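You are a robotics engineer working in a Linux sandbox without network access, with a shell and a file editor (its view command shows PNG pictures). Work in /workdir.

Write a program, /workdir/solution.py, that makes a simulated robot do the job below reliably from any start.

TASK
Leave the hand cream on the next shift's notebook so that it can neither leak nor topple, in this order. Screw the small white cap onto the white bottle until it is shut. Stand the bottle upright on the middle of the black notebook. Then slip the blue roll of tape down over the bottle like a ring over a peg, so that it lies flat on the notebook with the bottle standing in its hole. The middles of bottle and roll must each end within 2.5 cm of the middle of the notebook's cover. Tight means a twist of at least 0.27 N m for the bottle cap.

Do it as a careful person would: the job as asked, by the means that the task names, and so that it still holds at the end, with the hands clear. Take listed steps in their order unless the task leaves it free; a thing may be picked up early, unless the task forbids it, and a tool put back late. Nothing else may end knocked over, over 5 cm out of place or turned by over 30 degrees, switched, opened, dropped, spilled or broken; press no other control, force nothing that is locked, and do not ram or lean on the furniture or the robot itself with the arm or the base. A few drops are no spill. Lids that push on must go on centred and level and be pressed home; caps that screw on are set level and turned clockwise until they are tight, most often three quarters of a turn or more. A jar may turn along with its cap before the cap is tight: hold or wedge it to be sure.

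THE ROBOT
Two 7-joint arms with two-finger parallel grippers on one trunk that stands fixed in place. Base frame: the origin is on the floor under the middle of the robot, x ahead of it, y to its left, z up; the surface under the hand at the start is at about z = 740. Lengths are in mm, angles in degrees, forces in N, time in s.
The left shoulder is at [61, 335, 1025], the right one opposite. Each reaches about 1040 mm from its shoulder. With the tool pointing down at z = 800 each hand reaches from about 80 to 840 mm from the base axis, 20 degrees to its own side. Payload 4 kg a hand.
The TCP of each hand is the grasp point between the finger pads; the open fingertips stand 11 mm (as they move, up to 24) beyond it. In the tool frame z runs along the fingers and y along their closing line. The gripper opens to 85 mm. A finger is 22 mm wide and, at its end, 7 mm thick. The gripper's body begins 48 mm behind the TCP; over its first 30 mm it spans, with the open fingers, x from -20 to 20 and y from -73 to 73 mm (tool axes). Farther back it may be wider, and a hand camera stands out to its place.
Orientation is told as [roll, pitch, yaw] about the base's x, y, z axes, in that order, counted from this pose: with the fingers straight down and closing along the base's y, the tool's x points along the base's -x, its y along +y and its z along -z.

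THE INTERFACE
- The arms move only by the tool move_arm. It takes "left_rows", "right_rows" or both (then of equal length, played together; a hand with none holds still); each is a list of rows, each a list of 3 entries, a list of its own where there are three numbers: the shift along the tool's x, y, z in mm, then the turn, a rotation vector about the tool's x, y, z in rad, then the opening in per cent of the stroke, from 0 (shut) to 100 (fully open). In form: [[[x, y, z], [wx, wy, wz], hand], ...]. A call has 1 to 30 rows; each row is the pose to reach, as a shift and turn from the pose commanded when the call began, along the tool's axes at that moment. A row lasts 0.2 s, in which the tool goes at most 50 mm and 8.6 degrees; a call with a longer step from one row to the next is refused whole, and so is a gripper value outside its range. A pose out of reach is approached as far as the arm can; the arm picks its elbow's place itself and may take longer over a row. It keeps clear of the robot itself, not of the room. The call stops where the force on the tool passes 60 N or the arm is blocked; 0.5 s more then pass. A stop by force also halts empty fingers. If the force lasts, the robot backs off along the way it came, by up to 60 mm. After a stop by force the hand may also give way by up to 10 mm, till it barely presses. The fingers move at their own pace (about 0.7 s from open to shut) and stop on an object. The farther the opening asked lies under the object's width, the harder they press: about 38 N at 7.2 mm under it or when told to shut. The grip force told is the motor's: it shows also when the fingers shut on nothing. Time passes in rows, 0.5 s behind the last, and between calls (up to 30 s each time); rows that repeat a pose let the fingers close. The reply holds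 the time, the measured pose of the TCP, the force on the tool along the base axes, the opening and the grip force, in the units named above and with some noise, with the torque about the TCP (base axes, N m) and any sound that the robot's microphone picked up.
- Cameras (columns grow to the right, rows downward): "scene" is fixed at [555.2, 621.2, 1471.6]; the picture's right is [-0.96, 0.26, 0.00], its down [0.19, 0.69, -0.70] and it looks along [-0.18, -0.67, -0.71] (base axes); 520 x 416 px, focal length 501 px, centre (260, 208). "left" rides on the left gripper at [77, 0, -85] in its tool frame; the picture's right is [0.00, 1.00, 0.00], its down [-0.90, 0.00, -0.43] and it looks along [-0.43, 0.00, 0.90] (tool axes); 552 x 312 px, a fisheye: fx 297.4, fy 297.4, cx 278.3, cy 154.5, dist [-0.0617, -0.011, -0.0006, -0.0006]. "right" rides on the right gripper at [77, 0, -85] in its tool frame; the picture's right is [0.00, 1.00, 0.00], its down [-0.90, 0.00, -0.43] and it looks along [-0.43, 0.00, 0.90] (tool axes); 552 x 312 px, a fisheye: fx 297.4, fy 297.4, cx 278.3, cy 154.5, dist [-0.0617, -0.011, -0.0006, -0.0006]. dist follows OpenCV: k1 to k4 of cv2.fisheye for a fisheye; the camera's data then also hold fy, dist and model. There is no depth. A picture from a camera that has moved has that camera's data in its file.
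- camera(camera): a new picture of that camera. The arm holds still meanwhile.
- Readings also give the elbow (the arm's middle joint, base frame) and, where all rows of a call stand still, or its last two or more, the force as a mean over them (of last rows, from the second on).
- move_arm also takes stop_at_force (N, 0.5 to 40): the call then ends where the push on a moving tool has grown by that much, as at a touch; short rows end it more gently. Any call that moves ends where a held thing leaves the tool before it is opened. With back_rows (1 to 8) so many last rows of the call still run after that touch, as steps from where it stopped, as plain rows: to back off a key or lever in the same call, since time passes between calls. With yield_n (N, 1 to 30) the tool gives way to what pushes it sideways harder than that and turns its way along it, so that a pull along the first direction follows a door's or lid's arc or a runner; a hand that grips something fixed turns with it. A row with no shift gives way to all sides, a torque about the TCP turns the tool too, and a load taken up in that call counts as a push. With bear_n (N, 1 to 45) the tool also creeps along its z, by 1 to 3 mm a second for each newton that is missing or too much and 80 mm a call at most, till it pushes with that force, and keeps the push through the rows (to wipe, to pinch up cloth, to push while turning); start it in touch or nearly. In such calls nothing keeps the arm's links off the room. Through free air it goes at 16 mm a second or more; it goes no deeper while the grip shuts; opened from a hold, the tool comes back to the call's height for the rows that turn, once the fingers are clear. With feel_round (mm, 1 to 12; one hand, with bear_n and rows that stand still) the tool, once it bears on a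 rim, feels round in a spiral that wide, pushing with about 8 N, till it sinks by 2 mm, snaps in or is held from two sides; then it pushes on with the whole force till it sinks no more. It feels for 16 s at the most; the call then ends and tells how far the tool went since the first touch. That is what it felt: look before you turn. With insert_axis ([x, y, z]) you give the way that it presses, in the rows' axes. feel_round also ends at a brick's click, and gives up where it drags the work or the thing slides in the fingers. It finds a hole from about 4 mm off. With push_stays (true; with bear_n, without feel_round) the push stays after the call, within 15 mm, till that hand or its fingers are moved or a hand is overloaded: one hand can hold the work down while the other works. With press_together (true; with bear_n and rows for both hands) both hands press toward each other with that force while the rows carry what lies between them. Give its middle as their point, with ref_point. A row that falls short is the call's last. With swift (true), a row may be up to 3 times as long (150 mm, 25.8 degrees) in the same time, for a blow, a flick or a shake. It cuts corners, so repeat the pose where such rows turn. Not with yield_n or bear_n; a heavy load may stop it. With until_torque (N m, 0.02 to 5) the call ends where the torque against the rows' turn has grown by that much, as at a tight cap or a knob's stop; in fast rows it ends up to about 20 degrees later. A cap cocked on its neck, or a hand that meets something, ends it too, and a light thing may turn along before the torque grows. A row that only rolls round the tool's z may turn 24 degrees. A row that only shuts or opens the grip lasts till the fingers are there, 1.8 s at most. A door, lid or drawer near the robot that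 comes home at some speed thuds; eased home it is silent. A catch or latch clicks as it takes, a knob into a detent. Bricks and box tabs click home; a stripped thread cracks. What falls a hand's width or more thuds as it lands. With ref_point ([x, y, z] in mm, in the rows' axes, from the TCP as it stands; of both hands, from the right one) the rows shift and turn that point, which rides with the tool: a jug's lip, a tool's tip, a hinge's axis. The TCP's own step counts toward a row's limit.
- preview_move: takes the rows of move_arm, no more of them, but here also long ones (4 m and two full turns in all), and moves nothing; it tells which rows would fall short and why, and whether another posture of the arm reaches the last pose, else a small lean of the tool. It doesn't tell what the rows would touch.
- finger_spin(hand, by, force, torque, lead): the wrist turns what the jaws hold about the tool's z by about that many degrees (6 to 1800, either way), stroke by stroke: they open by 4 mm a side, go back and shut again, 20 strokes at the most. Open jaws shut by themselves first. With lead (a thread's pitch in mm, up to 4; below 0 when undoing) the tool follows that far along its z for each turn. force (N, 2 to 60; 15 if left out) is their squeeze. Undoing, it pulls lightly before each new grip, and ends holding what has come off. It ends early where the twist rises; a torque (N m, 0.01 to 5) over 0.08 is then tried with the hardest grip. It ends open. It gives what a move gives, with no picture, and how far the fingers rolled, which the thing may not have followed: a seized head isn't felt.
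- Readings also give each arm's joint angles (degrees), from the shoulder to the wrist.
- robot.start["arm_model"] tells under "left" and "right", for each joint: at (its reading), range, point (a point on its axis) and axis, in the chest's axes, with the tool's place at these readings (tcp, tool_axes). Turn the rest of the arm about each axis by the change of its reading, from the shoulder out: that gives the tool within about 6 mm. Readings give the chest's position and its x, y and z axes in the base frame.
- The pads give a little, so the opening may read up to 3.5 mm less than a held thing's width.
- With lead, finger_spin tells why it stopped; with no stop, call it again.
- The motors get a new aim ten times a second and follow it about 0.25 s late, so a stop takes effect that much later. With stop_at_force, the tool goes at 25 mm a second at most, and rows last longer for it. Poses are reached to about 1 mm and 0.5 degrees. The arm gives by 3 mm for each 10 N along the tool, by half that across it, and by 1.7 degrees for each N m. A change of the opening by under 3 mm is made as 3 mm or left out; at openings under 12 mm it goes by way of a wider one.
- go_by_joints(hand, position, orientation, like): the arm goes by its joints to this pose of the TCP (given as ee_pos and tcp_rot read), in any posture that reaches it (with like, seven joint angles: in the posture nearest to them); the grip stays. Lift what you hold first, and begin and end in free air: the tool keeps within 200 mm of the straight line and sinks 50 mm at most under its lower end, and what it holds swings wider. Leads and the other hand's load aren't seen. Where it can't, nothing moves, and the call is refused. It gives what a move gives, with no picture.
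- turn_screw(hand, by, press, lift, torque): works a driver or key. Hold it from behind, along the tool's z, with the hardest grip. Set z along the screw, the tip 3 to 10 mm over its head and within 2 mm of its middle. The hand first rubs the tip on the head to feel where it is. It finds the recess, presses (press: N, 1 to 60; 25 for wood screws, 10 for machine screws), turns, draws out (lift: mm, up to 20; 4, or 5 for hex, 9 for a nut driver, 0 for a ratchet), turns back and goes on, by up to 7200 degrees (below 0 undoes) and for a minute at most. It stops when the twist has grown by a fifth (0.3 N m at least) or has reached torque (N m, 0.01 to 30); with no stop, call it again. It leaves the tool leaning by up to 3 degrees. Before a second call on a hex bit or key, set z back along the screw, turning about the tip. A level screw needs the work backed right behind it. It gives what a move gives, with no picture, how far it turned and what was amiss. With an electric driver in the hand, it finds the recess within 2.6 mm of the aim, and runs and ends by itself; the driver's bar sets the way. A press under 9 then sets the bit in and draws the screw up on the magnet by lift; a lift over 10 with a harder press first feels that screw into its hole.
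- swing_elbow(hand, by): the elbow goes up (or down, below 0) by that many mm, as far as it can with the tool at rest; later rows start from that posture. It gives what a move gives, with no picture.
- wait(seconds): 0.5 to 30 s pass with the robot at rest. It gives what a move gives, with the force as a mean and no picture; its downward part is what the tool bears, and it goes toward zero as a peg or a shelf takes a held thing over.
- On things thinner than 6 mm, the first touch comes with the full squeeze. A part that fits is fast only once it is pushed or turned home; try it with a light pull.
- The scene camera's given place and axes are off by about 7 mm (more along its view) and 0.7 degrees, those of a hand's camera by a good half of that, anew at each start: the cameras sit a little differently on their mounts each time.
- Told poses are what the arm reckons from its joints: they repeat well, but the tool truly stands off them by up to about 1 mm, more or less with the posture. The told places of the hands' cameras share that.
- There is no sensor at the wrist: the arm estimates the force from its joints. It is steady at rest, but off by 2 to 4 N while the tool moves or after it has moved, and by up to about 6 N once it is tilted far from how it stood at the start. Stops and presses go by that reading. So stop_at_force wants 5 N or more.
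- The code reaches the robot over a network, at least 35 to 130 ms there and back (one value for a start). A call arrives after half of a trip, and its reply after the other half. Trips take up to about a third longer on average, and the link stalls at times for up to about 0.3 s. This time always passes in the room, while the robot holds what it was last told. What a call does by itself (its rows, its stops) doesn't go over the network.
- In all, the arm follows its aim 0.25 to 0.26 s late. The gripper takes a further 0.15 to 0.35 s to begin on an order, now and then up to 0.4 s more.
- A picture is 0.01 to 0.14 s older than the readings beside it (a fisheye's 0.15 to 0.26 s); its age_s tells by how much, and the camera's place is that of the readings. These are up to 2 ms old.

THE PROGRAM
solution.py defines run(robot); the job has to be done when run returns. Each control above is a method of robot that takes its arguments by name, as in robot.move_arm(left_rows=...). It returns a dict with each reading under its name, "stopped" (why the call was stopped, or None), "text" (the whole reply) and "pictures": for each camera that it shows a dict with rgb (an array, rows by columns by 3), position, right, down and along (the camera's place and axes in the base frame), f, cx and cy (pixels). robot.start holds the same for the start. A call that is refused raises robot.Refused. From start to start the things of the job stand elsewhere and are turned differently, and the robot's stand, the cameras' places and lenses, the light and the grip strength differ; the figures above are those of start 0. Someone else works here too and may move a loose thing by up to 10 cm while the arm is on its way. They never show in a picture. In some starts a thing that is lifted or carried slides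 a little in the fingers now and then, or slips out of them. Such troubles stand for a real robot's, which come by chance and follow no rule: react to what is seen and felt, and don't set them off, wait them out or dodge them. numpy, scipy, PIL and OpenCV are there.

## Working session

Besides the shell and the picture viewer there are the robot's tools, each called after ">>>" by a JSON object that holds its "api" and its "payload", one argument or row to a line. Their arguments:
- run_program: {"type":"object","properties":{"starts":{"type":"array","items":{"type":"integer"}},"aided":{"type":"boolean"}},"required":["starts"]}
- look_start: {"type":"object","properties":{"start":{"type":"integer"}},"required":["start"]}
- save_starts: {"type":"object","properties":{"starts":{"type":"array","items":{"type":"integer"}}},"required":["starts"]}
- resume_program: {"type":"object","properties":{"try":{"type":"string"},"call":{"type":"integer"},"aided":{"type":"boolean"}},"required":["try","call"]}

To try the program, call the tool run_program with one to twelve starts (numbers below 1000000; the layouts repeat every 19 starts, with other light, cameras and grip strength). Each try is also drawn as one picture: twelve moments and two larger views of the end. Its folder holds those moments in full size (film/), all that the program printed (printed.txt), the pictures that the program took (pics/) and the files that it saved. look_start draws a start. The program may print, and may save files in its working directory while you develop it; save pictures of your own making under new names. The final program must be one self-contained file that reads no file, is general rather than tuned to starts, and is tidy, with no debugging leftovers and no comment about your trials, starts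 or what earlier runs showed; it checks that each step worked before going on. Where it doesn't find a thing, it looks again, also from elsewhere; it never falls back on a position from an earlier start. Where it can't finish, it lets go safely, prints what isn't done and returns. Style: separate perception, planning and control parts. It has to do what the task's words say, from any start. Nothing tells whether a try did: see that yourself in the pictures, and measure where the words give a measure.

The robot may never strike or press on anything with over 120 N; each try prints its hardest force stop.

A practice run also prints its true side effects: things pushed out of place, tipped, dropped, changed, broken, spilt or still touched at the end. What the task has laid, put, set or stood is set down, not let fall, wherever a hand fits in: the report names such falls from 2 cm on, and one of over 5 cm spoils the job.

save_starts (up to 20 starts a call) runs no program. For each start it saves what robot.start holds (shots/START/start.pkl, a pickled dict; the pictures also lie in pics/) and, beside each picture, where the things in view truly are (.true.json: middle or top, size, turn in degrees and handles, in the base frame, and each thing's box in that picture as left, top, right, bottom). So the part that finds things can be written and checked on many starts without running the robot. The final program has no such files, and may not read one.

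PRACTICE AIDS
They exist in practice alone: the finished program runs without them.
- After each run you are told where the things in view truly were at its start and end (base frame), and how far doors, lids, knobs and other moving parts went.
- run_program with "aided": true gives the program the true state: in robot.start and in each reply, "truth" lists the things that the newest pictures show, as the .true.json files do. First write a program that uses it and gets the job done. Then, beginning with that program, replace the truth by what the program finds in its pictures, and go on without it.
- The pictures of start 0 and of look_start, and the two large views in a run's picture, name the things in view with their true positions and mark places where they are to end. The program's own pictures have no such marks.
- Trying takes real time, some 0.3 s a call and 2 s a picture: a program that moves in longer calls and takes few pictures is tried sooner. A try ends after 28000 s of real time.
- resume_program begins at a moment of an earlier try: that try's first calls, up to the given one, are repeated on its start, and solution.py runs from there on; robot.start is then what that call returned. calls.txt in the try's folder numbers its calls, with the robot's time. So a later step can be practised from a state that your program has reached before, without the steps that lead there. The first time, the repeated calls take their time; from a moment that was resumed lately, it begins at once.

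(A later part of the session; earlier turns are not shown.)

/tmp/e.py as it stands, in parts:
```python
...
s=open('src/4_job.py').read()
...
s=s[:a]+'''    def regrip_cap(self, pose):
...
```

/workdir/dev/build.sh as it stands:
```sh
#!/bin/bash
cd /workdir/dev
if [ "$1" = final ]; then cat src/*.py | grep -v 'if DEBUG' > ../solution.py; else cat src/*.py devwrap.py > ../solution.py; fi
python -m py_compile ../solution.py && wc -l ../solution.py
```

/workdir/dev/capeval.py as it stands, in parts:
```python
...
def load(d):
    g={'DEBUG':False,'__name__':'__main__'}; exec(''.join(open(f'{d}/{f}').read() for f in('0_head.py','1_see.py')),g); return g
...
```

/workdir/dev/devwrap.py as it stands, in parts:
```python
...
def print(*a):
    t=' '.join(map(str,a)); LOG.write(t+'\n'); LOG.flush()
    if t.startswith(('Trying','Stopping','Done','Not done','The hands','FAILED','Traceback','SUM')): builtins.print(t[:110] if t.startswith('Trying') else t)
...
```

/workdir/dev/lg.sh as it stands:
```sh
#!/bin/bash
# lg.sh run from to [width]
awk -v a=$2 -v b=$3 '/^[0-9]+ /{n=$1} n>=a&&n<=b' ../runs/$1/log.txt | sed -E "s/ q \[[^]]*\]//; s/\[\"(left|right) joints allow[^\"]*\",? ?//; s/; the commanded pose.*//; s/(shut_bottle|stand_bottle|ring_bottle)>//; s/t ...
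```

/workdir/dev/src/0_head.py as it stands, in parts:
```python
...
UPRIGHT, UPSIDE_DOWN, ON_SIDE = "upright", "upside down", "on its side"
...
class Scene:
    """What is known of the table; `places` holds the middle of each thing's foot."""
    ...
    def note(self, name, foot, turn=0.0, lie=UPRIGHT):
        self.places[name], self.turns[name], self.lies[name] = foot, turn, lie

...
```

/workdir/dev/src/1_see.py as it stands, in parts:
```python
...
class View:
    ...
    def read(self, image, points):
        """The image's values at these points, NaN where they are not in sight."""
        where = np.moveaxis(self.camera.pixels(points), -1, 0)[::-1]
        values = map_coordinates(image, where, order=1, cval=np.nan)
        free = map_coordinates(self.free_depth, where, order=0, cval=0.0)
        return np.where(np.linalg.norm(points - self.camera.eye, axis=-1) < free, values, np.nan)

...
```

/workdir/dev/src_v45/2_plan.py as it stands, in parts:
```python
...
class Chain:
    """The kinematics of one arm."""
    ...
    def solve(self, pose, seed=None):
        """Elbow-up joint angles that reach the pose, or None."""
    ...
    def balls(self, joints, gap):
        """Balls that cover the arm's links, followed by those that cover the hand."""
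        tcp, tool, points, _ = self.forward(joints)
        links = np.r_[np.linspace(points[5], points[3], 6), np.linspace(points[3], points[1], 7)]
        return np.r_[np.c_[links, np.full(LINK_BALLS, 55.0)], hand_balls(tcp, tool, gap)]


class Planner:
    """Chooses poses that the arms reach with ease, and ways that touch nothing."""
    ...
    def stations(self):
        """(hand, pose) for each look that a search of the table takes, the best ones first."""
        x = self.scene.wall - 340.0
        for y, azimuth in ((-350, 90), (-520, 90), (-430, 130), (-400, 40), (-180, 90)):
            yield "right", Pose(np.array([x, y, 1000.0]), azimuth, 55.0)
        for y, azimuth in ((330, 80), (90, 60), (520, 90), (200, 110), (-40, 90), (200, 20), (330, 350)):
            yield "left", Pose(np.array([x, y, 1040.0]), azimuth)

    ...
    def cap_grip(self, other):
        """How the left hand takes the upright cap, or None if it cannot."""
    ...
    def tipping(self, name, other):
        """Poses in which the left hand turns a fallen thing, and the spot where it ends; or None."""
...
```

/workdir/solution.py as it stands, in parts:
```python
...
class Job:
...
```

View /tmp/h.png

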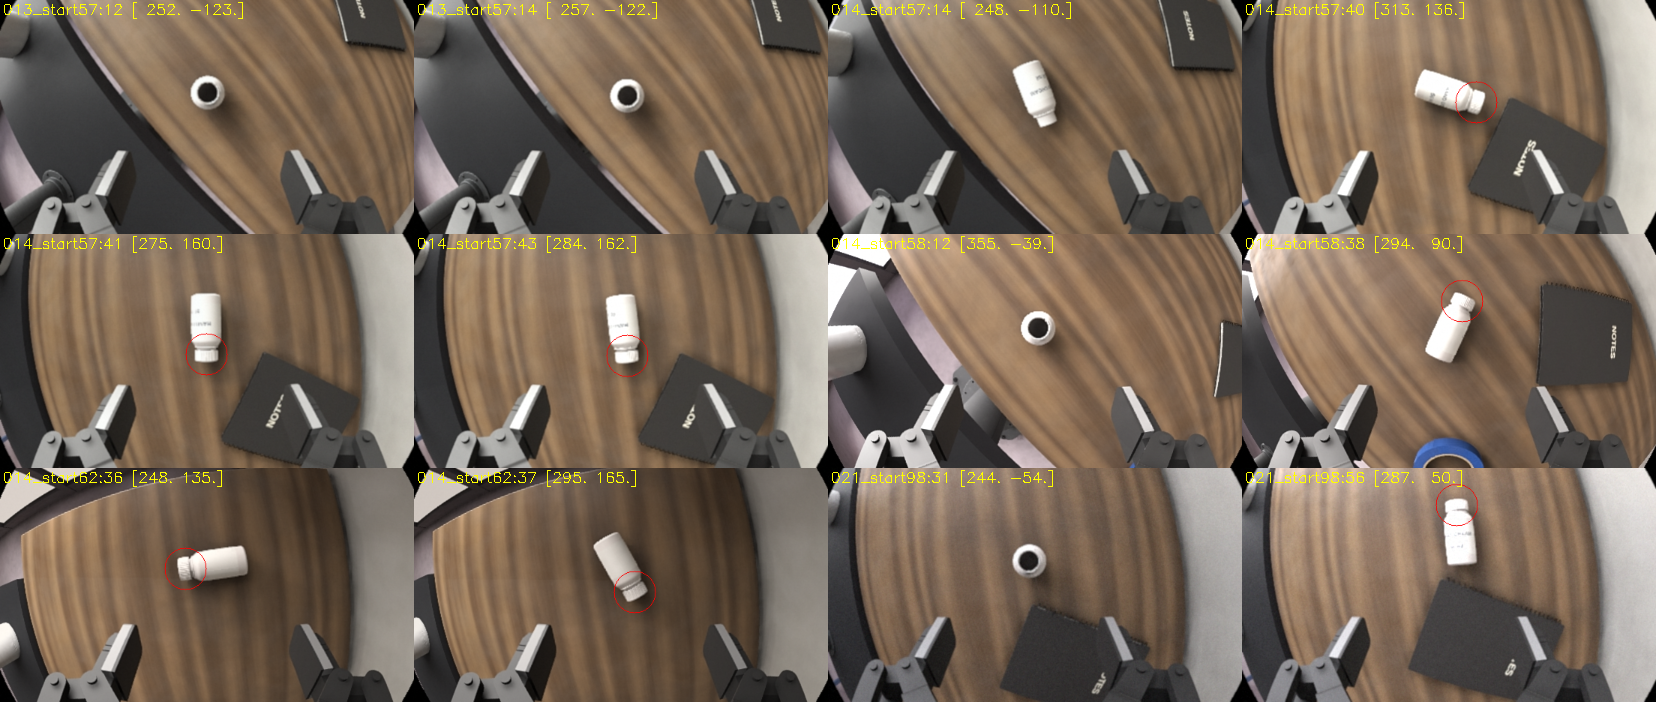

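```bash
cd /workdir/dev; export OMP_NUM_THREADS=1 OPENBLAS_NUM_THREADS=1; ls; head -c 600 ../runs/020_start1017/printed.txt; diff <(cat src_v4/*.py) ../runs/020_start1017/solution.py | tail -30; grep -n "Trying\|      T cap" ../runs/022_start120/log.txt | head -14; ./lg.sh 022_start120 52 72 150
```

```text
build.sh
cam.py
capcrop.py
capcrop2.py
capeval.py
capset.py
crops.py
devwrap.py
ed.py
ends.py
exp1.py
exp2.py
exp3.py
exp4.py
final_v4.py
job_aided.py
kin0.py
lg.sh
lib0.py
lint.py
log.sh
mock.py
prank_cock.py
prank_flip.py
prank_push.py
prank_tip.py
sheet.py
show.py
src
src_v1
src_v2
src_v3
src_v4
src_v45
t1.py
t2.py
tbook.py
tcal.py
tcap.py
tcol.py
tend.py
tly.py
tly2.py
tplan.py
treg.py
troute.py
tsee.py
ttwist.py
463.2 [434.9, 60.1, 806.1] [0.1, 67.9, -97.2] [2.7, 1.9, -1.7] 36.4 28.5 None
    [436.0, 65.0, 782.0] 0 -173.0
464.3 [434.7, 60.9, 808.2] [0.3, 68.2, -97.1] [4.2, 1.8, 1.5] 26.3 18.5 None
    [432.0, 41.0, 782.0] 36 -175.0
None None None None None None None
    [432.0, 41.0, 782.0] 36 -175.0
466.0 [434.7, 60.7, 808.2] [0.2, 68.2, -97.1] [4.4, 1.7, 1.9] 26.3 17.8 None
    [432.0, 40.0, 782.0] 35 -175.0
None None None None None None None
    [432.0, 40.0, 782.0] 35 -175.0
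<     """Single readings are rough, so it takes a high one or a run of fairly high ones."""
<     return twists[-1] >= FIRM_TWIST or np.sum(twists[-8:]) >= 8 * LASTING_TWIST
< 
< 
---
> def show(r):
>     print(r.get('time'), r.get('right_ee_pos'), r.get('right_tcp_rot'), r.get('right_wrist_force'), r.get('right_finger_gap'), r.get('right_grasp_force'), r.get('stopped'))
>     for t in r.get('truth') or []:
>         if 'cream' in t['name']: print('   ', t['centre'], t['tilt'], t.get('yaw'))
1689,1702c6,10
<     job = Job(robot)
<     try:
<         job.work()
<     except (Unfinished, Setback) as trouble:
<         print(f"Stopping: {trouble}.")
<         try:
<             job.let_go()
<         except Setback as setback:
<             print(f"The hands are not clear: {setback}.")
<         print(f"Not done: {'; '.join(job.undone()) or 'the last check'}.")
<     else:
<         bottle, roll = (job.scene.apart(name, "notebook") for name in ("bottle", "roll"))
<         print(f"Done: the cap is tight, the bottle stands {bottle:.0f} mm "
<               f"and the roll lies {roll:.0f} mm from the notebook's middle.")
---
>     show(robot.start)
>     show(robot.wait(seconds=0.5))
>     show(robot.camera(camera='right'))
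>     show(robot.wait(seconds=1.0))
>     show(robot.camera(camera='right'))
66:      T cap [560.0, 220.0, 857.0] tilt 0 yaw 90.0
68:      T cap [473.0, -91.0, 750.0] tilt 170 yaw -141.0
70:Trying again: the left hand was stopped (left hand): the held thing left the tool; the commanded pose is now the measured one.
71:      T cap [476.0, -93.0, 747.0] tilt 180 yaw -122.0
117:Trying again: the cap is not where it was.
133:Trying again: the cap is not where it was.
149:Trying again: the cap is not where it was.
165:Trying again: the cap is not where it was.
181:Trying again: the cap is not where it was.
208:Trying again: the cap is not where it was.
224:Trying again: the cap is not where it was.
240:Trying again: the cap is not where it was.
256:Trying again: the cap is not where it was.
272:Trying again: the cap is not where it was.
52 let_go>release mo l 101.0 [506.4,41.6,876] [0,-0.1,-86.4] F [0.6,-0.6,1.3] gap 24.8  
53 let_go>release mo l 102.0 [505.9,41.3,899.7] [0,-0.1,-86.4] F [0.3,-0.1,1.1] gap 24.8  
54 let_go>release mo l 103.6 [505.9,41.3,899.5] [0,-0.1,-86.4] F [0.3,0,1] gap 85.2  
    note bottle [474.4 -12.8 740. ] err [0.4 1.2]
55 let_go>release mo r 104.8 [474.2,-19.9,791.3] [0,67.9,-90] F [1.4,0.6,3.2] gap 62.3  
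56 let_go>release mo r 107.8 [474.3,-96.9,822.5] [0.1,67.9,-89.9] F [1.5,1.2,2.4] gap 62.3  
57 let_go>release mo r 109.5 [474.2,-96.2,901] [0,67.9,-89.9] F [2.4,2.2,2.3] gap 62.3  
62 PIC 16 left search>look>view
lie Sighting(foot=array([472.1, -9.6,740. ]),turn=6.072399202122395e-15,score=0.9380392710367839,support=0.5262342812198609,lie='upright') None
lie None None
64 PIC 17 left search>look>view
lie Sighting(foot=array([472.5,-13. ,740. ]),turn=-4.723996853901848e-15,score=0.8148589452107747,support=0.6982979018829666,lie='upright') None
lie None None
67 PIC 18 left search>look>view
lie None None
lie None None
70 PIC 19 left search>look>view
lie Sighting(foot=array([471.8,-12.5,740. ]),turn=-2.8880545808401393e-15,score=0.7369361877441406,support=0.5862796179589723,lie='upright') None
lie None None
72 PIC 20 left search>look>view
lie Sighting(foot=array([472.5,-11.9,740. ]),turn=-7.163087851017167e-15,score=0.9638268152872721,support=0.7260777257359624,lie='upright') None
lie Sighting(foot=array([473.4,-92.2,740. ]),turn=-3.954859030521147e-15,score=0.9998181660970052,support=0.8054968163347593,lie='upright') None
hollow 0.55
    note cap [473.4 -92.2 740. ] upside down 0 err [-2.6  0.8]
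```

```bash
cd /workdir/dev; cat src/3_control.py
```

```text
# ----------------------------------------------------------------------------------
# Control
# ----------------------------------------------------------------------------------

FULL_OPENING, EMPTY_GAP = 85.0, 8.0
ROW_TIME, MOST_ROWS = 0.2, 30
TURN_SPEED = 28.0
HELD_GAPS = {"cap": (26.0, 32.0), "bottle": (33.5, 40.0), "roll": (14.0, 25.0)}


@dataclass
class Load:
    """A thing in a hand."""
    name: str
    rest: Pose              # the hand's pose in which it can be put back
    refuge: Pose            # the same for the nearest place, should it slide
    foot: np.ndarray        # from the TCP, along the tool's axes
    travel_z: float
    has_slid: bool = False


class Rig:
    """The robot's calls, and its newest readings."""

    def __init__(self, robot):
        self.robot = robot
        self.readings = dict(robot.start)

    def call(self, name, **arguments):
        try:
            reply = getattr(self.robot, name)(**arguments)
        except self.robot.Refused as refusal:
            raise Setback(f"{name} was refused: {refusal}") from refusal
        self.readings.update(reply)
        return reply


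class Arm:
    """One arm.  Rows count from the commanded pose, so that pose is kept track of here."""

    def __init__(self, rig, hand, chain):
        self.rig, self.hand, self.chain = rig, hand, chain
        self.opening = FULL_OPENING
        self.load = None
        self.take_measured_pose()

    def reading(self, name):
        return np.array(self.rig.readings[f"{self.hand}_{name}"], float)

    @property
    def tcp(self):
        return self.reading("ee_pos")

    @property
    def axes(self):
        return tool_axes(self.reading("tcp_rot"))

    @property
    def joints(self):
        return self.reading("joint angles")

    @property
    def gap(self):
        return float(self.reading("finger_gap"))

    @property
    def pose(self):
        return pose_of(self.aim_point, self.aim_axes)

    def balls(self):
        return self.chain.balls(self.joints, self.gap)

    def holds(self, name):
        """Whether the shut fingers have something as wide as this thing between them."""
        least, most = HELD_GAPS[name]
        return self.opening == 0.0 and least <= self.gap <= most

    @property
    def load_foot(self):
        return self.tcp + self.axes @ self.load.foot

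    @property
    def twist(self):
        """The torque on the tool about the vertical."""
        return float(self.reading("moment")[2])

    def take_measured_pose(self):
        self.aim_point, self.aim_axes = self.tcp, self.axes

    def row(self, point, axes):
        shift = self.aim_axes.T @ (point - self.aim_point)
        turn = Rotation.from_matrix(self.aim_axes.T @ axes).as_rotvec()
        return [shift.tolist(), turn.tolist(), 100.0 * self.opening / FULL_OPENING]

    def still_row(self):
        return self.row(self.aim_point, self.aim_axes)

    def play(self, rows, **options):
        return self.rig.call("move_arm", **{f"{self.hand}_rows": rows}, **options)["stopped"]

    def follow(self, way, **options):
        """Passes through the (point, axes) of a way, one a row; returns why it was stopped, or None."""
        for first in range(0, len(way), MOST_ROWS):
            part = way[first:first + MOST_ROWS]
            stopped = self.play([self.row(*each) for each in part], **options)
            if stopped:
                self.take_measured_pose()
                return stopped
            self.aim_point, self.aim_axes = part[-1]
        return None

    def line(self, goal, speed):
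        """The straight way to the goal, starting and ending gently."""
        shift = goal.point - self.aim_point
        turn = Rotation.from_matrix(self.aim_axes.T @ goal.axes).as_rotvec(degrees=True)
        duration = max(np.linalg.norm(shift) / speed, np.linalg.norm(turn) / TURN_SPEED)
        count = math.ceil(duration / ROW_TIME + 1e-6)
        steps = np.r_[0.4, np.ones(count), 0.4] if count > 2 else np.ones(count)
        return [(self.aim_point + share * shift,
                 self.aim_axes @ Rotation.from_rotvec(share * turn, degrees=True).as_matrix())
                for share in np.cumsum(steps) / steps.sum()]

    def glide(self, goal, speed=150.0):
        """Goes straight to the goal through free air."""
        if (np.allclose(goal.point, self.aim_point, atol=0.3)
                and np.allclose(goal.axes, self.aim_axes, atol=0.01)):
            return
        stopped = self.follow([*self.line(goal, speed), (goal.point, goal.axes)])
        if stopped:
            raise Setback(f"the {self.hand} hand was {stopped}")
        if np.linalg.norm(self.tcp - goal.point) > 8.0:
            self.take_measured_pose()
            raise Setback(f"the {self.hand} hand fell short of {goal.point.round()}")

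    def touch(self, goal, force=6.0, speed=12.0):
        """Creeps toward the goal; tells whether it met something on the way."""
        start = self.pose
        if self.follow(self.line(goal, speed), stop_at_force=force) is None:
            return False
        way = goal.point - start.point
        self.aim_point = start.point + way * ((self.tcp - start.point) @ way) / (way @ way)
        self.aim_axes = start.axes
        return True

    def by_joints(self, postures):
        for posture in postures:
            point, axes = self.chain.forward(posture)[:2]
            angles = Rotation.from_matrix(axes @ FINGERS_DOWN).as_euler("xyz", degrees=True)
            reply = self.rig.call("go_by_joints", hand=self.hand, position=point.tolist(),
                                  orientation=angles.tolist(), like=posture.tolist())
            self.aim_point, self.aim_axes = point, axes
            if reply["stopped"]:
                self.take_measured_pose()
                raise Setback(f"the {self.hand} hand was {reply['stopped']}")

    def set_opening(self, opening):
        if opening != self.opening:
            self.opening = float(min(opening, FULL_OPENING))
            self.play([self.still_row()])

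    def feel_round(self):
        """Feels round on a rim until what the hand holds sinks over it."""
        self.play([self.still_row()] * 3, bear_n=8.0, feel_round=5.0)
        self.take_measured_pose()
```

```bash
cd /workdir/dev; export OMP_NUM_THREADS=1 OPENBLAS_NUM_THREADS=1; sed -n '55,60p' ../runs/022_start120/calls.txt | cut -c1-150; tail -1 ../runs/022_start120/log.txt; ls ../shots | tr '\n' ' '; python - <<'E'
import pickle,numpy as np
S=pickle.load(open('../runs/022_start120/shots.pkl','rb'))
print(S[16]['scene']); print([ (s['hand'],s['mount'].round(2).tolist()) for s in S[8:17]])
E
(timeout 500 python mock.py 0 6 | tail -4)
```

```text
55 104.8 s move_arm
56 107.8 s move_arm
57 109.5 s move_arm
58 111.4 s go_by_joints
59 113.3 s go_by_joints
60 115.5 s go_by_joints
SUM calls 267 pics 80 time 537.7 wall 814.0 mount [-0.5 -1.   2.5  0.  -0.   0.1] [ 2.2 -1.9 -5.4  0.   0.   0. ]
0 1 10 11 12 13 14 15 16 17 18 2 3 4 5 6 7 8 9 {'wall': 814.0, 'places': {'roll': array([ 626.81360025, -359.29387166,  740.        ]), 'bottle': array([474.40910344, -12.84781762, 740.        ]), 'notebook': array([ 691.08602769, -170.38838131,  740.        ])}, 'turns': {'roll': -6.5672476519031545e-15, 'bottle': 0.0, 'cap': -2.0491686897451268e-16, 'notebook': np.float64(99.51074216347808)}, 'lies': {'roll': 'upright', 'bottle': 'upright', 'cap': 'upright', 'notebook': 'upright'}, 'maybe_fallen': {'cap', 'bottle'}, 'cap_top': None, 'cap_on': False, 'cap_turned': 0.0, 'cap_tight': False}
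[('left', [-0.49, -0.97, 2.55, 0.05, -0.01, 0.08]), ('left', [-0.49, -0.97, 2.55, 0.05, -0.01, 0.08]), ('left', [-0.49, -0.97, 2.55, 0.05, -0.01, 0.08]), ('right', [0.0, 0.0, 0.0, 0.0, 0.0, 0.0]), ('left', [-0.49, -0.97, 2.55, 0.05, -0.01, 0.08]), ('left', [-0.49, -0.97, 2.55, 0.05, -0.01, 0.08]), ('left', [-0.49, -0.97, 2.55, 0.05, -0.01, 0.08]), ('left', [-0.49, -0.97, 2.55, 0.05, -0.01, 0.08]), ('left', [-0.49, -0.97, 2.55, 0.05, -0.01, 0.08])]
bad 0 of 6
```

>>> {"api": "save_starts", "payload": {
  "starts": [120]
}}

```text
shots/120: start.pkl, pics/000_scene.true.json, pics/000_right.true.json, pics/000_left.true.json
```

```bash
cd /workdir/dev; export OMP_NUM_THREADS=1 OPENBLAS_NUM_THREADS=1; python - <<'E'
import pickle,numpy as np
st=pickle.load(open('../shots/120/start.pkl','rb'))
S=pickle.load(open('../runs/022_start120/shots.pkl','rb')); sc=S[16]['scene']
C=pickle.load(open('../runs/022_start120/calls.pkl','rb'))
open('resume_120.py','w').write(f'''

# test hook: carries on from call 57 of an earlier try
from numpy import array
_init2=Job.__init__
def init2(self,robot):
    robot.start={{**{C[56]['read']!r},'arm_model':{st['arm_model']!r},'chest position':{st['chest position']!r},**robot.start}}
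    _init2(self,robot)
    self.scene.__dict__.update({sc!r})
    self.mounts.update(left=np.array({S[16]['mount'].tolist()}),right=np.array([2.2,-1.9,-5.4,0,0,0]))
    self.right.opening=62.3
Job.__init__=init2
Job.measure_table=lambda self:None
''')
E
./build.sh; cat resume_120.py >> ../solution.py; python -m py_compile ../solution.py
```

```text
1773 ../solution.py
```

>>> {"api": "resume_program", "payload": {
  "try": "022_start120",
  "call": 57,
  "aided": true
}}

```text
start 120: the program ran to its end; ended at 179 s after 30 calls; force stops 0; side effects: none; picture: runs/024_start120/film.png
truly, at the start (base frame, mm): hand cream bottle middle [475.0, -14.0, 781.0], turned -89.0 degrees; notebook middle [693.0, -170.0, 746.0], turned 99.0 degrees; masking tape middle [632.0, -363.0, 752.0], turned 58.0 degrees; bottle cap middle [560.0, 220.0, 747.0], turned 90.0 degrees
truly, at the end (base frame, mm): hand cream bottle middle [474.0, -14.0, 781.0], turned -89.0 degrees; notebook middle [693.0, -170.0, 746.0], turned 99.0 degrees; masking tape middle [632.0, -363.0, 752.0], turned 58.0 degrees; bottle cap middle [476.0, -93.0, 747.0], turned -122.0 degrees
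Stopping: there is no place at which both hands can work on the bottle.
Not done: the cap is not screwed tight; the bottle does not stand on the middle of the notebook; the roll does not lie round the bottle.
SUM calls 30 pics 8 time 179.2 wall 814.0 mount [-0.5 -1.   2.5  0.  -0.   0.1] [ 2.2 -1.9 -5.4  0.   0.   0. ]
```

```bash
cd /workdir/dev; export OMP_NUM_THREADS=1 OPENBLAS_NUM_THREADS=1; ./lg.sh 024_start120 0 40 150 | grep -v '^lie' | tail -32; cat mock.py
```

```text
5 PIC 0 left search>look>view
7 PIC 1 left search>look>view
hollow 0.69
    note cap [473.7 -92.8 740. ] upside down 0 err [-2.3  0.2]
10 PIC 2 left check_lies>inspect_lie>look>view
    note bottle [473.6 -13.2 740. ] err [-1.4  0.8]
hollow 0.55
13 PIC 3 left check_lies>inspect_lie>look>view
hollow 0.5
    note cap [474.8 -92.9 740. ] upside down 0 err [-1.2  0.1]
16 PIC 4 left hold_bottle>inspect>look>view
    note bottle [473.9 -12.5 740. ] err [-1.1  1.5]
hollow 0.61
20 hold_bottle mo r 151.7 [473.6,-107.6,886.9] [0,68.1,-89.9] F [0.9,0.1,3.2] gap 85.2  
21 PIC 5 left hold_bottle>view
22 hold_bottle mo r 153.5 [474,-107.5,826.7] [-0.1,68.1,-89.9] F [0.4,0.1,3.4] gap 85.2  
23 PIC 6 left hold_bottle>view
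24 hold_bottle mo r 155.6 [474.1,-61.5,807.8] [-0.1,68.1,-89.9] F [1.5,1.1,3.8] gap 85.2  
25 PIC 7 left hold_bottle>view
26 hold_bottle mo r 157.9 [473.1,-19.2,791.4] [-0.1,68.1,-89.9] F [0.8,-0.5,2] gap 85.2  
27 hold_bottle>grip mo r 160.0 [473.7,-19.7,791.7] [-0.1,68.1,-89.9] F [1.2,-0.4,2.6] gap 37.5  
Stopping: there is no place at which both hands can work on the bottle.
    note bottle [473.9 -12.5 740. ] err [-0.1  1.5]
28 let_go>release mo r 174.4 [473.7,-19.7,791.7] [-0.1,68.1,-89.9] F [0.9,-0.4,2.7] gap 62.3  
29 let_go>release mo r 177.4 [473.7,-96.4,822.1] [-0.1,68.1,-89.9] F [1.4,1.8,2.9] gap 62.3  
30 let_go>release mo r 179.2 [473.3,-96.6,900.1] [-0.2,68,-90.1] F [1.1,0.1,1.4] gap 62.3  
Not done: the cap is not screwed tight; the bottle does not stand on the middle of the notebook; the roll does not lie round the bottle.
SUM calls 30 pics 8 time 179.2 wall 814.0 mount [-0.5 -1.   2.5  0.  -0.   0.1] [ 2.2 -1.9 -5.4  0.   0.   0. ]
import pickle,json,glob,time,sys,traceback
DEBUG=False
import os; FALL=int(os.environ.get('FALL',0))
exec(''.join(open(f).read() for f in sorted(glob.glob('src/*.py'))))
np.set_printoptions(precision=0,suppress=True,linewidth=200)
N={'hand cream bottle':'bottle','bottle cap':'cap','masking tape':'roll','notebook':'notebook'}
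_View=View
class View(_View):
    def __init__(s,picture,mount,blockers):
        picture=dict(picture); s.picture=picture
        small=dict(picture,f=picture['f']/4,fy=picture['fy']/4,cx=picture['cx']/4,cy=picture['cy']/4)
        s.camera=Camera(small,mount); s.free_depth=s.depth_of(blockers,(78,138)); s.maps={'one':np.ones((78,138))}
def seen(view,name,scene):
    sh=shape_of(name,scene); t=W.T.places[name]
    if W.T.lies[name]==ON_SIDE: sh=Roller('','',4.,sh.corners)
    P,n=sh.outline(view.camera.eye,t[None],W.T.turns[name])
    return np.isfinite(view.sample('one',P-sh.band*n)*view.sample('one',P+sh.band*n)).mean()
def find(view,name,scene):
    f=seen(view,name,scene)
    return Sighting(W.T.places[name].copy(),W.T.turns[name]%(180 if name=='cap' else 360),min(1,f/.75),1,W.T.lies[name]) if f>.6 else None
def shows_lid(v,f): return True
def shifted_mount(*a): return np.zeros(6)
def bottle_has_stayed(view,scene,name='bottle',tol=7):
    f=seen(view,name,scene); W.vis.append((round(f,2),name))
    return f>.3 and distance(W.T.places[name],scene.places[name])<tol
def track(view,name,foot,reach): return foot
def fit_mount(v,f): W.ncal=len(v); return np.zeros(6)
def find_wall(v): return W.T.wall+4
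class World:
    Refused=type('Refused',(Exception,),{})
    def __init__(s,k,seed=None):
        s.start=st=pickle.load(open(f'../shots/{k%19}/start.pkl','rb')); T={}
        for f in glob.glob(f'../shots/{k%19}/pics/*.true.json'):
            for t in json.load(open(f))['things']: T[N[t['name']]]=t
        wall=835 if T['cap']['centre'][0]>540 else 785
        s.T=Scene(wall,{n:at_height(t['centre'],740) for n,t in T.items()},{n:t['yaw'] for n,t in T.items()},{n:UPRIGHT for n in T})
        if k>=19:
            rng=np.random.default_rng(k); n=list(T)[rng.integers(4)]; n=sorted(T)[k//19%4]; R={'cap':15,'bottle':19,'roll':56,'notebook':115}
            for _ in range(200):
                p=s.T.places[n]+rng.uniform(60,100)*heading(rng.uniform(0,360))
                if wall-600+R[n]+10<p[0]<wall-R[n]-20 and all(distance(p,q)>R[n]+R[m]+20 for m,q in s.T.places.items() if m!=n): s.T.places[n]=p; break
        s.ch={h:Chain(st['arm_model'][h],np.array(st['chest position'])) for h in('left','right')}
        s.q={h:np.array(st[h+'_joint angles']) for h in s.ch}; s.gap={h:85. for h in s.ch}; s.held={h:None for h in s.ch}
        s.pose={h:(np.array(st[h+'_ee_pos']),tool_axes(st[h+'_tcp_rot'])) for h in s.ch}; s.turn=0; s.n=0; s.pics=0; s.vis=[]; s.worst=(99,); s.arm=(99,); s.mar=(99,); s.hops=0
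        s.drop=FALL; s.rng=np.random.default_rng(k); s.tips=0
        s.init={n:p.copy() for n,p in s.T.places.items()}
    def reply(s,stopped=None):
        r={'stopped':stopped,'text':''}; s.n+=1
        for h in s.ch:
            p,a=s.pose[h]; r.update({h+'_ee_pos':p,h+'_tcp_rot':Rotation.from_matrix(a@FINGERS_DOWN).as_euler('xyz',degrees=True),h+'_joint angles':s.q[h],h+'_finger_gap':s.gap[h],h+'_moment':[0,0,(1 if h=='left' else -1)*max(0,s.turn-245)*.02],h+'_grasp_force':30,h+'_wrist_force':[0,0,0]})
        return r
    def check(s,h):
        import inspect; w=lambda:'>'.join(f.function for f in inspect.stack(0)[::-1] if f.frame.f_locals.get('self').__class__ is Job and f.function!='work')
        B={k:s.ch[k].balls(s.q[k],s.gap[k]) for k in s.ch}; b=B[h]; c=(s.T.wall-b[:,0]-b[:,3]).min()
        if c<s.worst[0]: s.worst=(round(c),w())
        if not (s.held['right']=='bottle' and h=='left' and distance(s.pose['left'][0],s.T.places['bottle'])<10):
            c=ball_gap(B['left'],B['right'])
            if c<s.arm[0]: s.arm=(round(c),w())
        m=np.minimum(s.q[h]-s.ch[h].low,s.ch[h].high-s.q[h]).min()
        s.top=max(getattr(s,'top',0),s.pose[h][0][2] if h=='left' else 0); s.topr=max(getattr(s,'topr',0),s.pose[h][0][2] if h=='right' else 0)
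        if m<s.mar[0]: s.mar=(round(m),w())
    def setpose(s,h,p,a):
        if s.held[h] and not (s.held[h]=='cap' and s.T.cap_on):
            p0,a0=s.pose[h]; n=s.held[h]; s.T.places[n]=p+a@a0.T@(s.T.places[n]-p0)
        elif s.held[h]: s.turn-=math.degrees(Rotation.from_matrix(a@s.pose[h][1].T).as_rotvec()[2])
        s.pose[h]=(p,a); s.check(h)
    def go_by_joints(s,hand,position,orientation,like):
        s.hops+=1
        for q in np.linspace(s.q[hand],like,5)[1:]: s.q[hand]=q; s.setpose(hand,*s.ch[hand].forward(q)[:2])
        return s.reply()
    def move_arm(s,left_rows=None,right_rows=None,stop_at_force=None,**k):
        h,rows=('left',left_rows) if left_rows else ('right',right_rows); p0,a0=s.pose[h]; last=np.zeros(6); assert len(rows)<=30
        for sh,tu,op in rows:
            assert np.linalg.norm(sh-last[:3])<=50 and np.linalg.norm(tu-last[3:])<=math.radians(8.6),(sh,tu); last=np.r_[sh,tu]
            p,a=p0+a0@sh,a0@Rotation.from_rotvec(tu).as_matrix(); n=s.held[h]
            if stop_at_force and n and s.T.lies[n]==UPRIGHT:
                z=s.T.places[n][2]+p[2]-s.pose[h][0][2]; fl=s.T.surface(s.T.places[n])
                if n=='cap' and s.T.apart('cap','bottle')<5: fl=s.T.places['bottle'][2]+75.7
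                if z<fl: s.setpose(h,p+(fl-z)*UP,a); s.T.cap_on|=n=='cap' and fl>800; return s.reply('stopped by touch')
            class P_: point=p; axes=a; dip=90
            q=s.ch[h].solve(P_,s.q[h])
            if q is None or s.ch[h].margin(q)<-8: raise RuntimeError(f'unreachable {h} {p} {q}')
            s.q[h]=q; s.setpose(h,p,a); s.gap[h]=op*.85
            if n=='cap' and s.drop==1 and p[2]>860:
                s.drop=False; s.held[h]=None; s.gap[h]=0; s.T.lies['cap']=['upside down',ON_SIDE][s.rng.integers(2)]; s.T.turns['cap']=s.rng.uniform(0,360)
                while 1:
                    c=at_height(p+s.rng.normal(0,35,3),740)
                    if distance(c,s.T.places['bottle'])>36 and s.T.beyond_book(c)>16: break
                s.T.places['cap']=s.init['cap']=c; s.init['bottle']=s.T.places['bottle']; s.init['lie']=(s.T.lies['cap']==ON_SIDE,s.T.turns['cap']); return s.reply('left the tool')
            if n=='bottle' and s.drop==2 and h=='right' and s.T.places[n][2]>750 and s.rng.random()<.02:
                s.drop=0; s.held[h]=None; s.gap[h]=0; s.T.lies[n]=ON_SIDE
                while 1:
                    c=at_height(p+s.rng.normal(0,45,3),740); s.T.turns[n]=s.rng.uniform(0,360); pts=c+np.linspace(-25,25,5)[:,None]*heading(s.T.turns[n])
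                    if all(s.T.beyond(m,pts)[0].min()>20 for m in('notebook','roll',*(() if s.T.cap_on else('cap',)))) and s.T.wall-590<c[0]<s.T.wall-45: break
                    if s.T.beyond_book(pts).max()<-10: c[2]=753; break
                s.T.places[n]=s.init[n]=c; s.init['turn']=(s.T.turns[n],s.T.cap_on); return s.reply('left the tool')
            if op>0 and n=='bottle' and s.T.lies[n]==ON_SIDE: o=pose_of(p,a); s.T.lies[n]=UPRIGHT if o.dip<50 else ON_SIDE; s.T.turns[n]+=o.azimuth-s.az; c=p+a@[0,0,9.7]; s.T.places[n]=at_height(c,s.T.surface(c))
            if op==0 and not n: s.az=pose_of(p,a).azimuth
            if op>0 and n=='cap' and s.T.lies['cap']!='upright':
                s.tips+=1; s.T.places['cap']=at_height(s.T.places['cap'],740)
                if s.T.lies['cap']=='upside down': s.T.lies['cap'],s.T.turns['cap']=ON_SIDE,pose_of(p,a).azimuth
                else: s.T.lies['cap']='upright' if heading(s.az)@heading(s.T.turns['cap'])>0 else 'upside down'
            if op==0:
                if not n:
                    n=min((('bottle',) if s.T.lies['bottle']==ON_SIDE else ('cap',)) if h=='left' else('bottle','roll'),key=lambda n:abs(distance(s.T.places[n],p)-{'roll':46}.get(n,5))); s.held[h]=n
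                s.gap[h]={'cap':29.3,'bottle':37,'roll':20}[n]
            else: s.held[h]=None
        return s.reply()
    def wait(s,seconds): return s.reply()
    def camera(s,camera):
        p,a=s.pose[camera]; s.pics+=1
        return {'pictures':{camera:dict(s.start['pictures'][camera],position=p+a@CAMERA_PLACE,right=a@[0,1,0],down=a@[-.902,0,-.431],along=a@[-.431,0,.902])}}
def one(k):
    global W; W=World(k); t=time.time(); out=[]
    globals()['print']=lambda *a: out.append(' '.join(map(str,a)))
    try: run(W)
    except Exception: out.append(traceback.format_exc()[-600:])
    del globals()['print']
    out=[o for o in out if 'left the tool' not in o and ('cannot stand the cap' not in o or len(out)>3)]; ok=len(out)==1 and out[0].startswith('Done')
    bad=[f"{n} {v}" for n,v,l in(('wall',W.worst,6),('arm',W.arm,6),('joint',W.mar,3),('vis',min(W.vis,default=(1,)),.5)) if v[0]<l]
    return ok and not bad,f"{k} n{W.n} z{W.top:.0f}/{W.topr:.0f} {' '.join(bad)} "+('' if ok else ' | '.join(dict.fromkeys(o.replace('Trying again: ','').replace('the ','')[-200:] for o in out if not o.startswith(('Not done','Stopping: there were')))))[:260]+(' '+' '.join(f"{n[0]}{p[0]:.0f},{p[1]:.0f}" for n,p in W.init.items()))
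if __name__=='__main__':
    from multiprocessing import Pool
    ks=range(int(sys.argv[1]),int(sys.argv[2])) if len(sys.argv)>2 else eval(sys.argv[1]); bad=0
    for ok,t in Pool(2).imap(one,ks):
        bad+=not ok
        if (not ok and bad<=14) or len(sys.argv)>3: print(t[:400],flush=True)
    print('bad',bad,'of',len(ks))
```

```bash
cd /workdir/dev; export OMP_NUM_THREADS=1 OPENBLAS_NUM_THREADS=1; cat > tmap.py <<'E'
import pickle,os,sys,warnings,time,numpy as np
warnings.simplefilter('ignore')
DEBUG=False
exec(''.join(open(f'src/{f}').read() for f in('0_head.py','1_see.py','2_plan.py')))
np.set_printoptions(precision=1,suppress=True,linewidth=200)
st=pickle.load(open('../shots/120/start.pkl','rb'))
CH={h:Chain(st['arm_model'][h],np.array(st['chest position'])) for h in('left','right')}
def rest(P):
    pose=next(p for h,p in P.stations() if h=='right'); return CH['right'].balls(CH['right'].solve(pose),85.)
if __name__=='__main__':
    sc=Scene(814.); P=Planner(CH,sc); other=rest(P)
    print('      '+' '.join(f'{y:5d}' for y in range(-300,501,100)))
    for x in (300,380,460,540,620,700):
        row=[]
        for y in range(-300,501,100):
            f=np.array([x,y,740.]); sc.note('cap',f); g=P.cap_grip(other) is not None
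            sc.note('cap',f,0.,UPSIDE_DOWN); u=g and P.tipping('cap',other) is not None
            row.append(f"   {'G' if g else '.'}{'U' if u else '.'}")
        print(f'{x:5d} '+' '.join(row),flush=True)
    s=pickle.load(open('../runs/024_start120/shots.pkl','rb'))[4]['scene']; sc=Scene(**s); P=Planner(CH,sc)
    print(P.cap_grip(other),P.tipping('cap',other) is not None)
    b=sc.places.pop('bottle'); print('no bottle',P.tipping('cap',other) is not None)
E
time timeout 550 python tmap.py
```

```text
       -300  -200  -100     0   100   200   300   400   500
  300    G.    G.    GU    GU    GU    ..    ..    ..    ..
  380    ..    G.    GU    GU    GU    GU    G.    GU    GU
  460    ..    GU    GU    GU    GU    GU    GU    GU    GU
  540    ..    ..    GU    GU    GU    GU    GU    GU    GU
  620    ..    ..    ..    G.    GU    GU    GU    GU    GU
  700    ..    ..    ..    ..    G.    G.    GU    GU    G.
Pose(point=array([474.8, -92.9, 766.2]), azimuth=60, dip=90.0) False
no bottle True
real	0m17.931s
user	0m16.596s
sys	0m0.227s
```

```bash
cd /workdir/dev; export OMP_NUM_THREADS=1 OPENBLAS_NUM_THREADS=1; python - <<'E'
import os,re,pickle,numpy as np,json,glob
n=0
for r in sorted(os.listdir('../runs')):
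    p=f'../runs/{r}/printed.txt'
    if not os.path.exists(p) or r<'006': continue
    n+=1
    L=[l for l in open(p) if 'Trying' in l and (('left hand' in l and 'left the tool' in l) or 'cap' in l)]
    if L:
        print(r,len(L),L[0][14:70].strip())
        lg=f'../runs/{r}/log.txt'
        if os.path.exists(lg):
            T=[l.strip()[2:] for l in open(lg) if l.startswith('      T cap')]
            N=[l.strip()[5:] for l in open(lg) if l.startswith('    note bottle')]
            print('     ',[t for t in T if float(t.split(',')[2].split(']')[0])<762][:2],N[:1])
print(n)
for k in range(19):
    T={}
    for f in glob.glob(f'../shots/{k}/pics/*.true.json'):
        for t in json.load(open(f))['things']: T[t['name']]=t['centre'][:2]
    print(k,*[f"{n.split()[-1]}{[int(v) for v in T[n]]}" for n in sorted(T)])
E
```

```text
008_start22 1 the left hand was stopped in row 13 (left hand): the hel
      [] ['bottle [456.9 151.8 740. ] err [-5.1  4.8]']
008_start28 2 the left hand was stopped (left hand): the held thing le
      ['cap [508.0, 260.0, 747.0] tilt 0 yaw 93.0', 'cap [519.0, 275.0, 748.0] tilt 4 yaw 86.0'] ['bottle [464.5 198.8 740. ] err [5.5 8.8]']
009_start22 20 the cap has slid in the fingers.
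      ['cap [509.0, 220.0, 757.0] tilt 0 yaw 90.0', 'cap [510.0, 221.0, 747.0] tilt 0 yaw 90.0'] ['bottle [456.8 151.8 740. ] err [-5.2  4.8]']
009_start28 10 the cap has slid in the fingers.
      ['cap [503.0, 256.0, 747.0] tilt 0 yaw 88.0', 'cap [504.0, 255.0, 759.0] tilt 0 yaw 86.0'] ['bottle [464.5 199.8 740. ] err [5.5 9.8]']
010_start33 1 the left hand cannot tip the cap where it lies.
      ['cap [514.0, 319.0, 747.0] tilt 0 yaw 89.0', 'cap [516.0, 326.0, 759.0] tilt 88 yaw 156.0'] ['bottle [633.1 341.7 740. ] err [9.1 4.7]']
010_start36 1 the cap does not come upright.
      ['cap [559.0, 323.0, 756.0] tilt 88 yaw 24.0', 'cap [561.0, 322.0, 755.0] tilt 90 yaw 20.0'] ['bottle [551.3 149.  740. ] err [-3.7  1. ]']
011_start22 1 the left hand was stopped in row 10 (left hand): the hel
      ['cap [514.0, 227.0, 747.0] tilt 0 yaw 88.0'] ['bottle [456.9 151.7 740. ] err [-5.1  4.7]']
012_start42 1 the left hand was stopped in row 9 (left hand): the held
      [] ['bottle [507.6  95.6 740. ] err [ 6.6 -2.4]']
012_start44 1 the left hand was stopped in row 9 (left hand): the held
      ['cap [558.0, 217.0, 747.0] tilt 0 yaw 88.0'] ['bottle [474.7 -14.6 740. ] err [-0.3 -0.6]']
012_start47 3 the left hand was stopped in row 10 (left hand): the hel
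      ['cap [532.0, 307.0, 747.0] tilt 180 yaw -152.0', 'cap [536.0, 295.0, 747.0] tilt 180 yaw -144.0'] ['bottle [457.8 187.7 740. ] err [-1.2 -2.3]']
013_start58 2 the left hand was stopped in row 9 (left hand): the held
      [] ['bottle [307.9 144.4 740. ] err [-1.1  1.4]']
014_start57 2 the left hand was stopped in row 6 (left hand): the held
      ['cap [550.0, -9.0, 759.0] tilt 90 yaw 61.0', 'cap [551.0, -6.0, 759.0] tilt 90 yaw 61.0'] ['bottle [332.9  27.8 740. ] err [-1.1  2.8]']
014_start58 2 the cap has slid in the fingers.
      ['cap [550.0, 205.0, 747.0] tilt 0 yaw 89.0', 'cap [503.0, 41.0, 759.0] tilt 90 yaw -64.0'] ['bottle [307.7 144.6 740. ] err [-1.3  1.6]']
016_start56 3 the cap has slid in the fingers.
      ['cap [509.0, 221.0, 761.0] tilt 0 yaw 86.0', 'cap [509.0, 221.0, 749.0] tilt 0 yaw 86.0'] ['bottle [200.5  82.4 740. ] err [-9.5  2.4]']
016_start79 4 the cap has slid in the fingers.
      ['cap [510.0, 220.0, 755.0] tilt 0 yaw 86.0', 'cap [510.0, 221.0, 747.0] tilt 0 yaw 87.0'] ['bottle [460.8 149.1 740. ] err [-1.2  2.1]']
016_start85 2 the left hand was stopped in row 5 (left hand): the held
      ['cap [507.0, 272.0, 747.0] tilt 0 yaw 88.0', 'cap [507.0, 273.0, 761.0] tilt 0 yaw 87.0'] ['bottle [455.5 199.3 740. ] err [-3.5  9.3]']
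016_start86 1 the left hand was stopped in row 6 (left hand): the held
      [] ['bottle [282.3 133.7 740. ] err [-5.7  1.7]']
017_start1005 1 the left hand was stopped in row 11 (left hand): the hel
017_start1010 4 the cap has slid in the fingers.
018_start1015 1 the left hand was stopped (left hand): the held thing le
018_start1017 6 the left hand was stopped (left hand): the held thing le
018_start2023 1 the left hand was stopped (left hand): the held thing le
021_start107 1 the left hand was stopped in row 6 (left hand): the held
      ['cap [500.0, 220.0, 747.0] tilt 180 yaw -114.0', 'cap [499.0, 219.0, 755.0] tilt 92 yaw -13.0'] ['bottle [466.7 356.9 740. ] err [-0.3  2.9]']
021_start98 2 the left hand was stopped in row 12 (left hand): the hel
      ['cap [504.0, 226.0, 747.0] tilt 0 yaw 94.0', 'cap [503.0, 225.0, 755.0] tilt 88 yaw 168.0'] ['bottle [454.  151.9 740. ] err [-8.   4.9]']
022_start120 20 the left hand was stopped (left hand): the held thing le
      ['cap [473.0, -91.0, 750.0] tilt 170 yaw -141.0', 'cap [476.0, -93.0, 747.0] tilt 180 yaw -122.0'] ['bottle [473.2 -13.3 740. ] err [-1.8  0.7]']
022_start121 1 the cap has slid in the fingers.
      ['cap [560.0, 320.0, 761.0] tilt 0 yaw 87.0', 'cap [560.0, 320.0, 748.0] tilt 0 yaw 87.0'] ['bottle [722.1 263.2 740. ] err [0.1 6.2]']
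022_start124 1 the left hand was stopped in row 13 (left hand): the hel
      ['cap [524.0, 251.0, 747.0] tilt 180 yaw -135.0', 'cap [525.0, 250.0, 755.0] tilt 92 yaw 174.0'] ['bottle [282.7 132.6 740. ] err [-5.3  0.6]']
97
0 cap[510, 270] bottle[334, 25] tape[345, -479] notebook[646, -131]
1 cap[560, 220] bottle[309, 143] tape[363, -224] notebook[684, -209]
2 cap[510, 320] bottle[362, 358] tape[403, -449] notebook[645, 110]
3 cap[510, 220] bottle[462, 147] tape[452, -526] notebook[576, -96]
4 cap[510, 270] bottle[501, 98] tape[522, -245] notebook[682, 80]
5 cap[510, 270] bottle[594, 236] tape[282, -300] notebook[456, -220]
6 cap[560, 220] bottle[475, -14] tape[632, -363] notebook[693, -170]
7 cap[560, 320] bottle[722, 257] tape[701, -358] notebook[541, -43]
8 cap[510, 270] bottle[474, -51] tape[245, -209] notebook[677, 98]
9 cap[510, 270] bottle[459, 190] tape[643, -383] notebook[483, -123]
10 cap[510, 220] bottle[288, 132] tape[333, -299] notebook[628, -217]
11 cap[510, 220] bottle[583, 300] tape[515, -425] notebook[329, -18]
12 cap[510, 270] bottle[467, 354] tape[674, -350] notebook[566, 2]
13 cap[510, 320] bottle[635, 149] tape[459, -341] notebook[646, -21]
14 cap[510, 320] bottle[624, 337] tape[471, -274] notebook[395, -10]
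15 cap[560, 320] bottle[369, 365] tape[525, -410] notebook[461, -15]
16 cap[510, 320] bottle[547, 223] tape[428, -436] notebook[550, -72]
17 cap[560, 320] bottle[555, 148] tape[682, -333] notebook[650, -17]
18 cap[510, 220] bottle[210, 80] tape[573, -358] notebook[428, 49]
```

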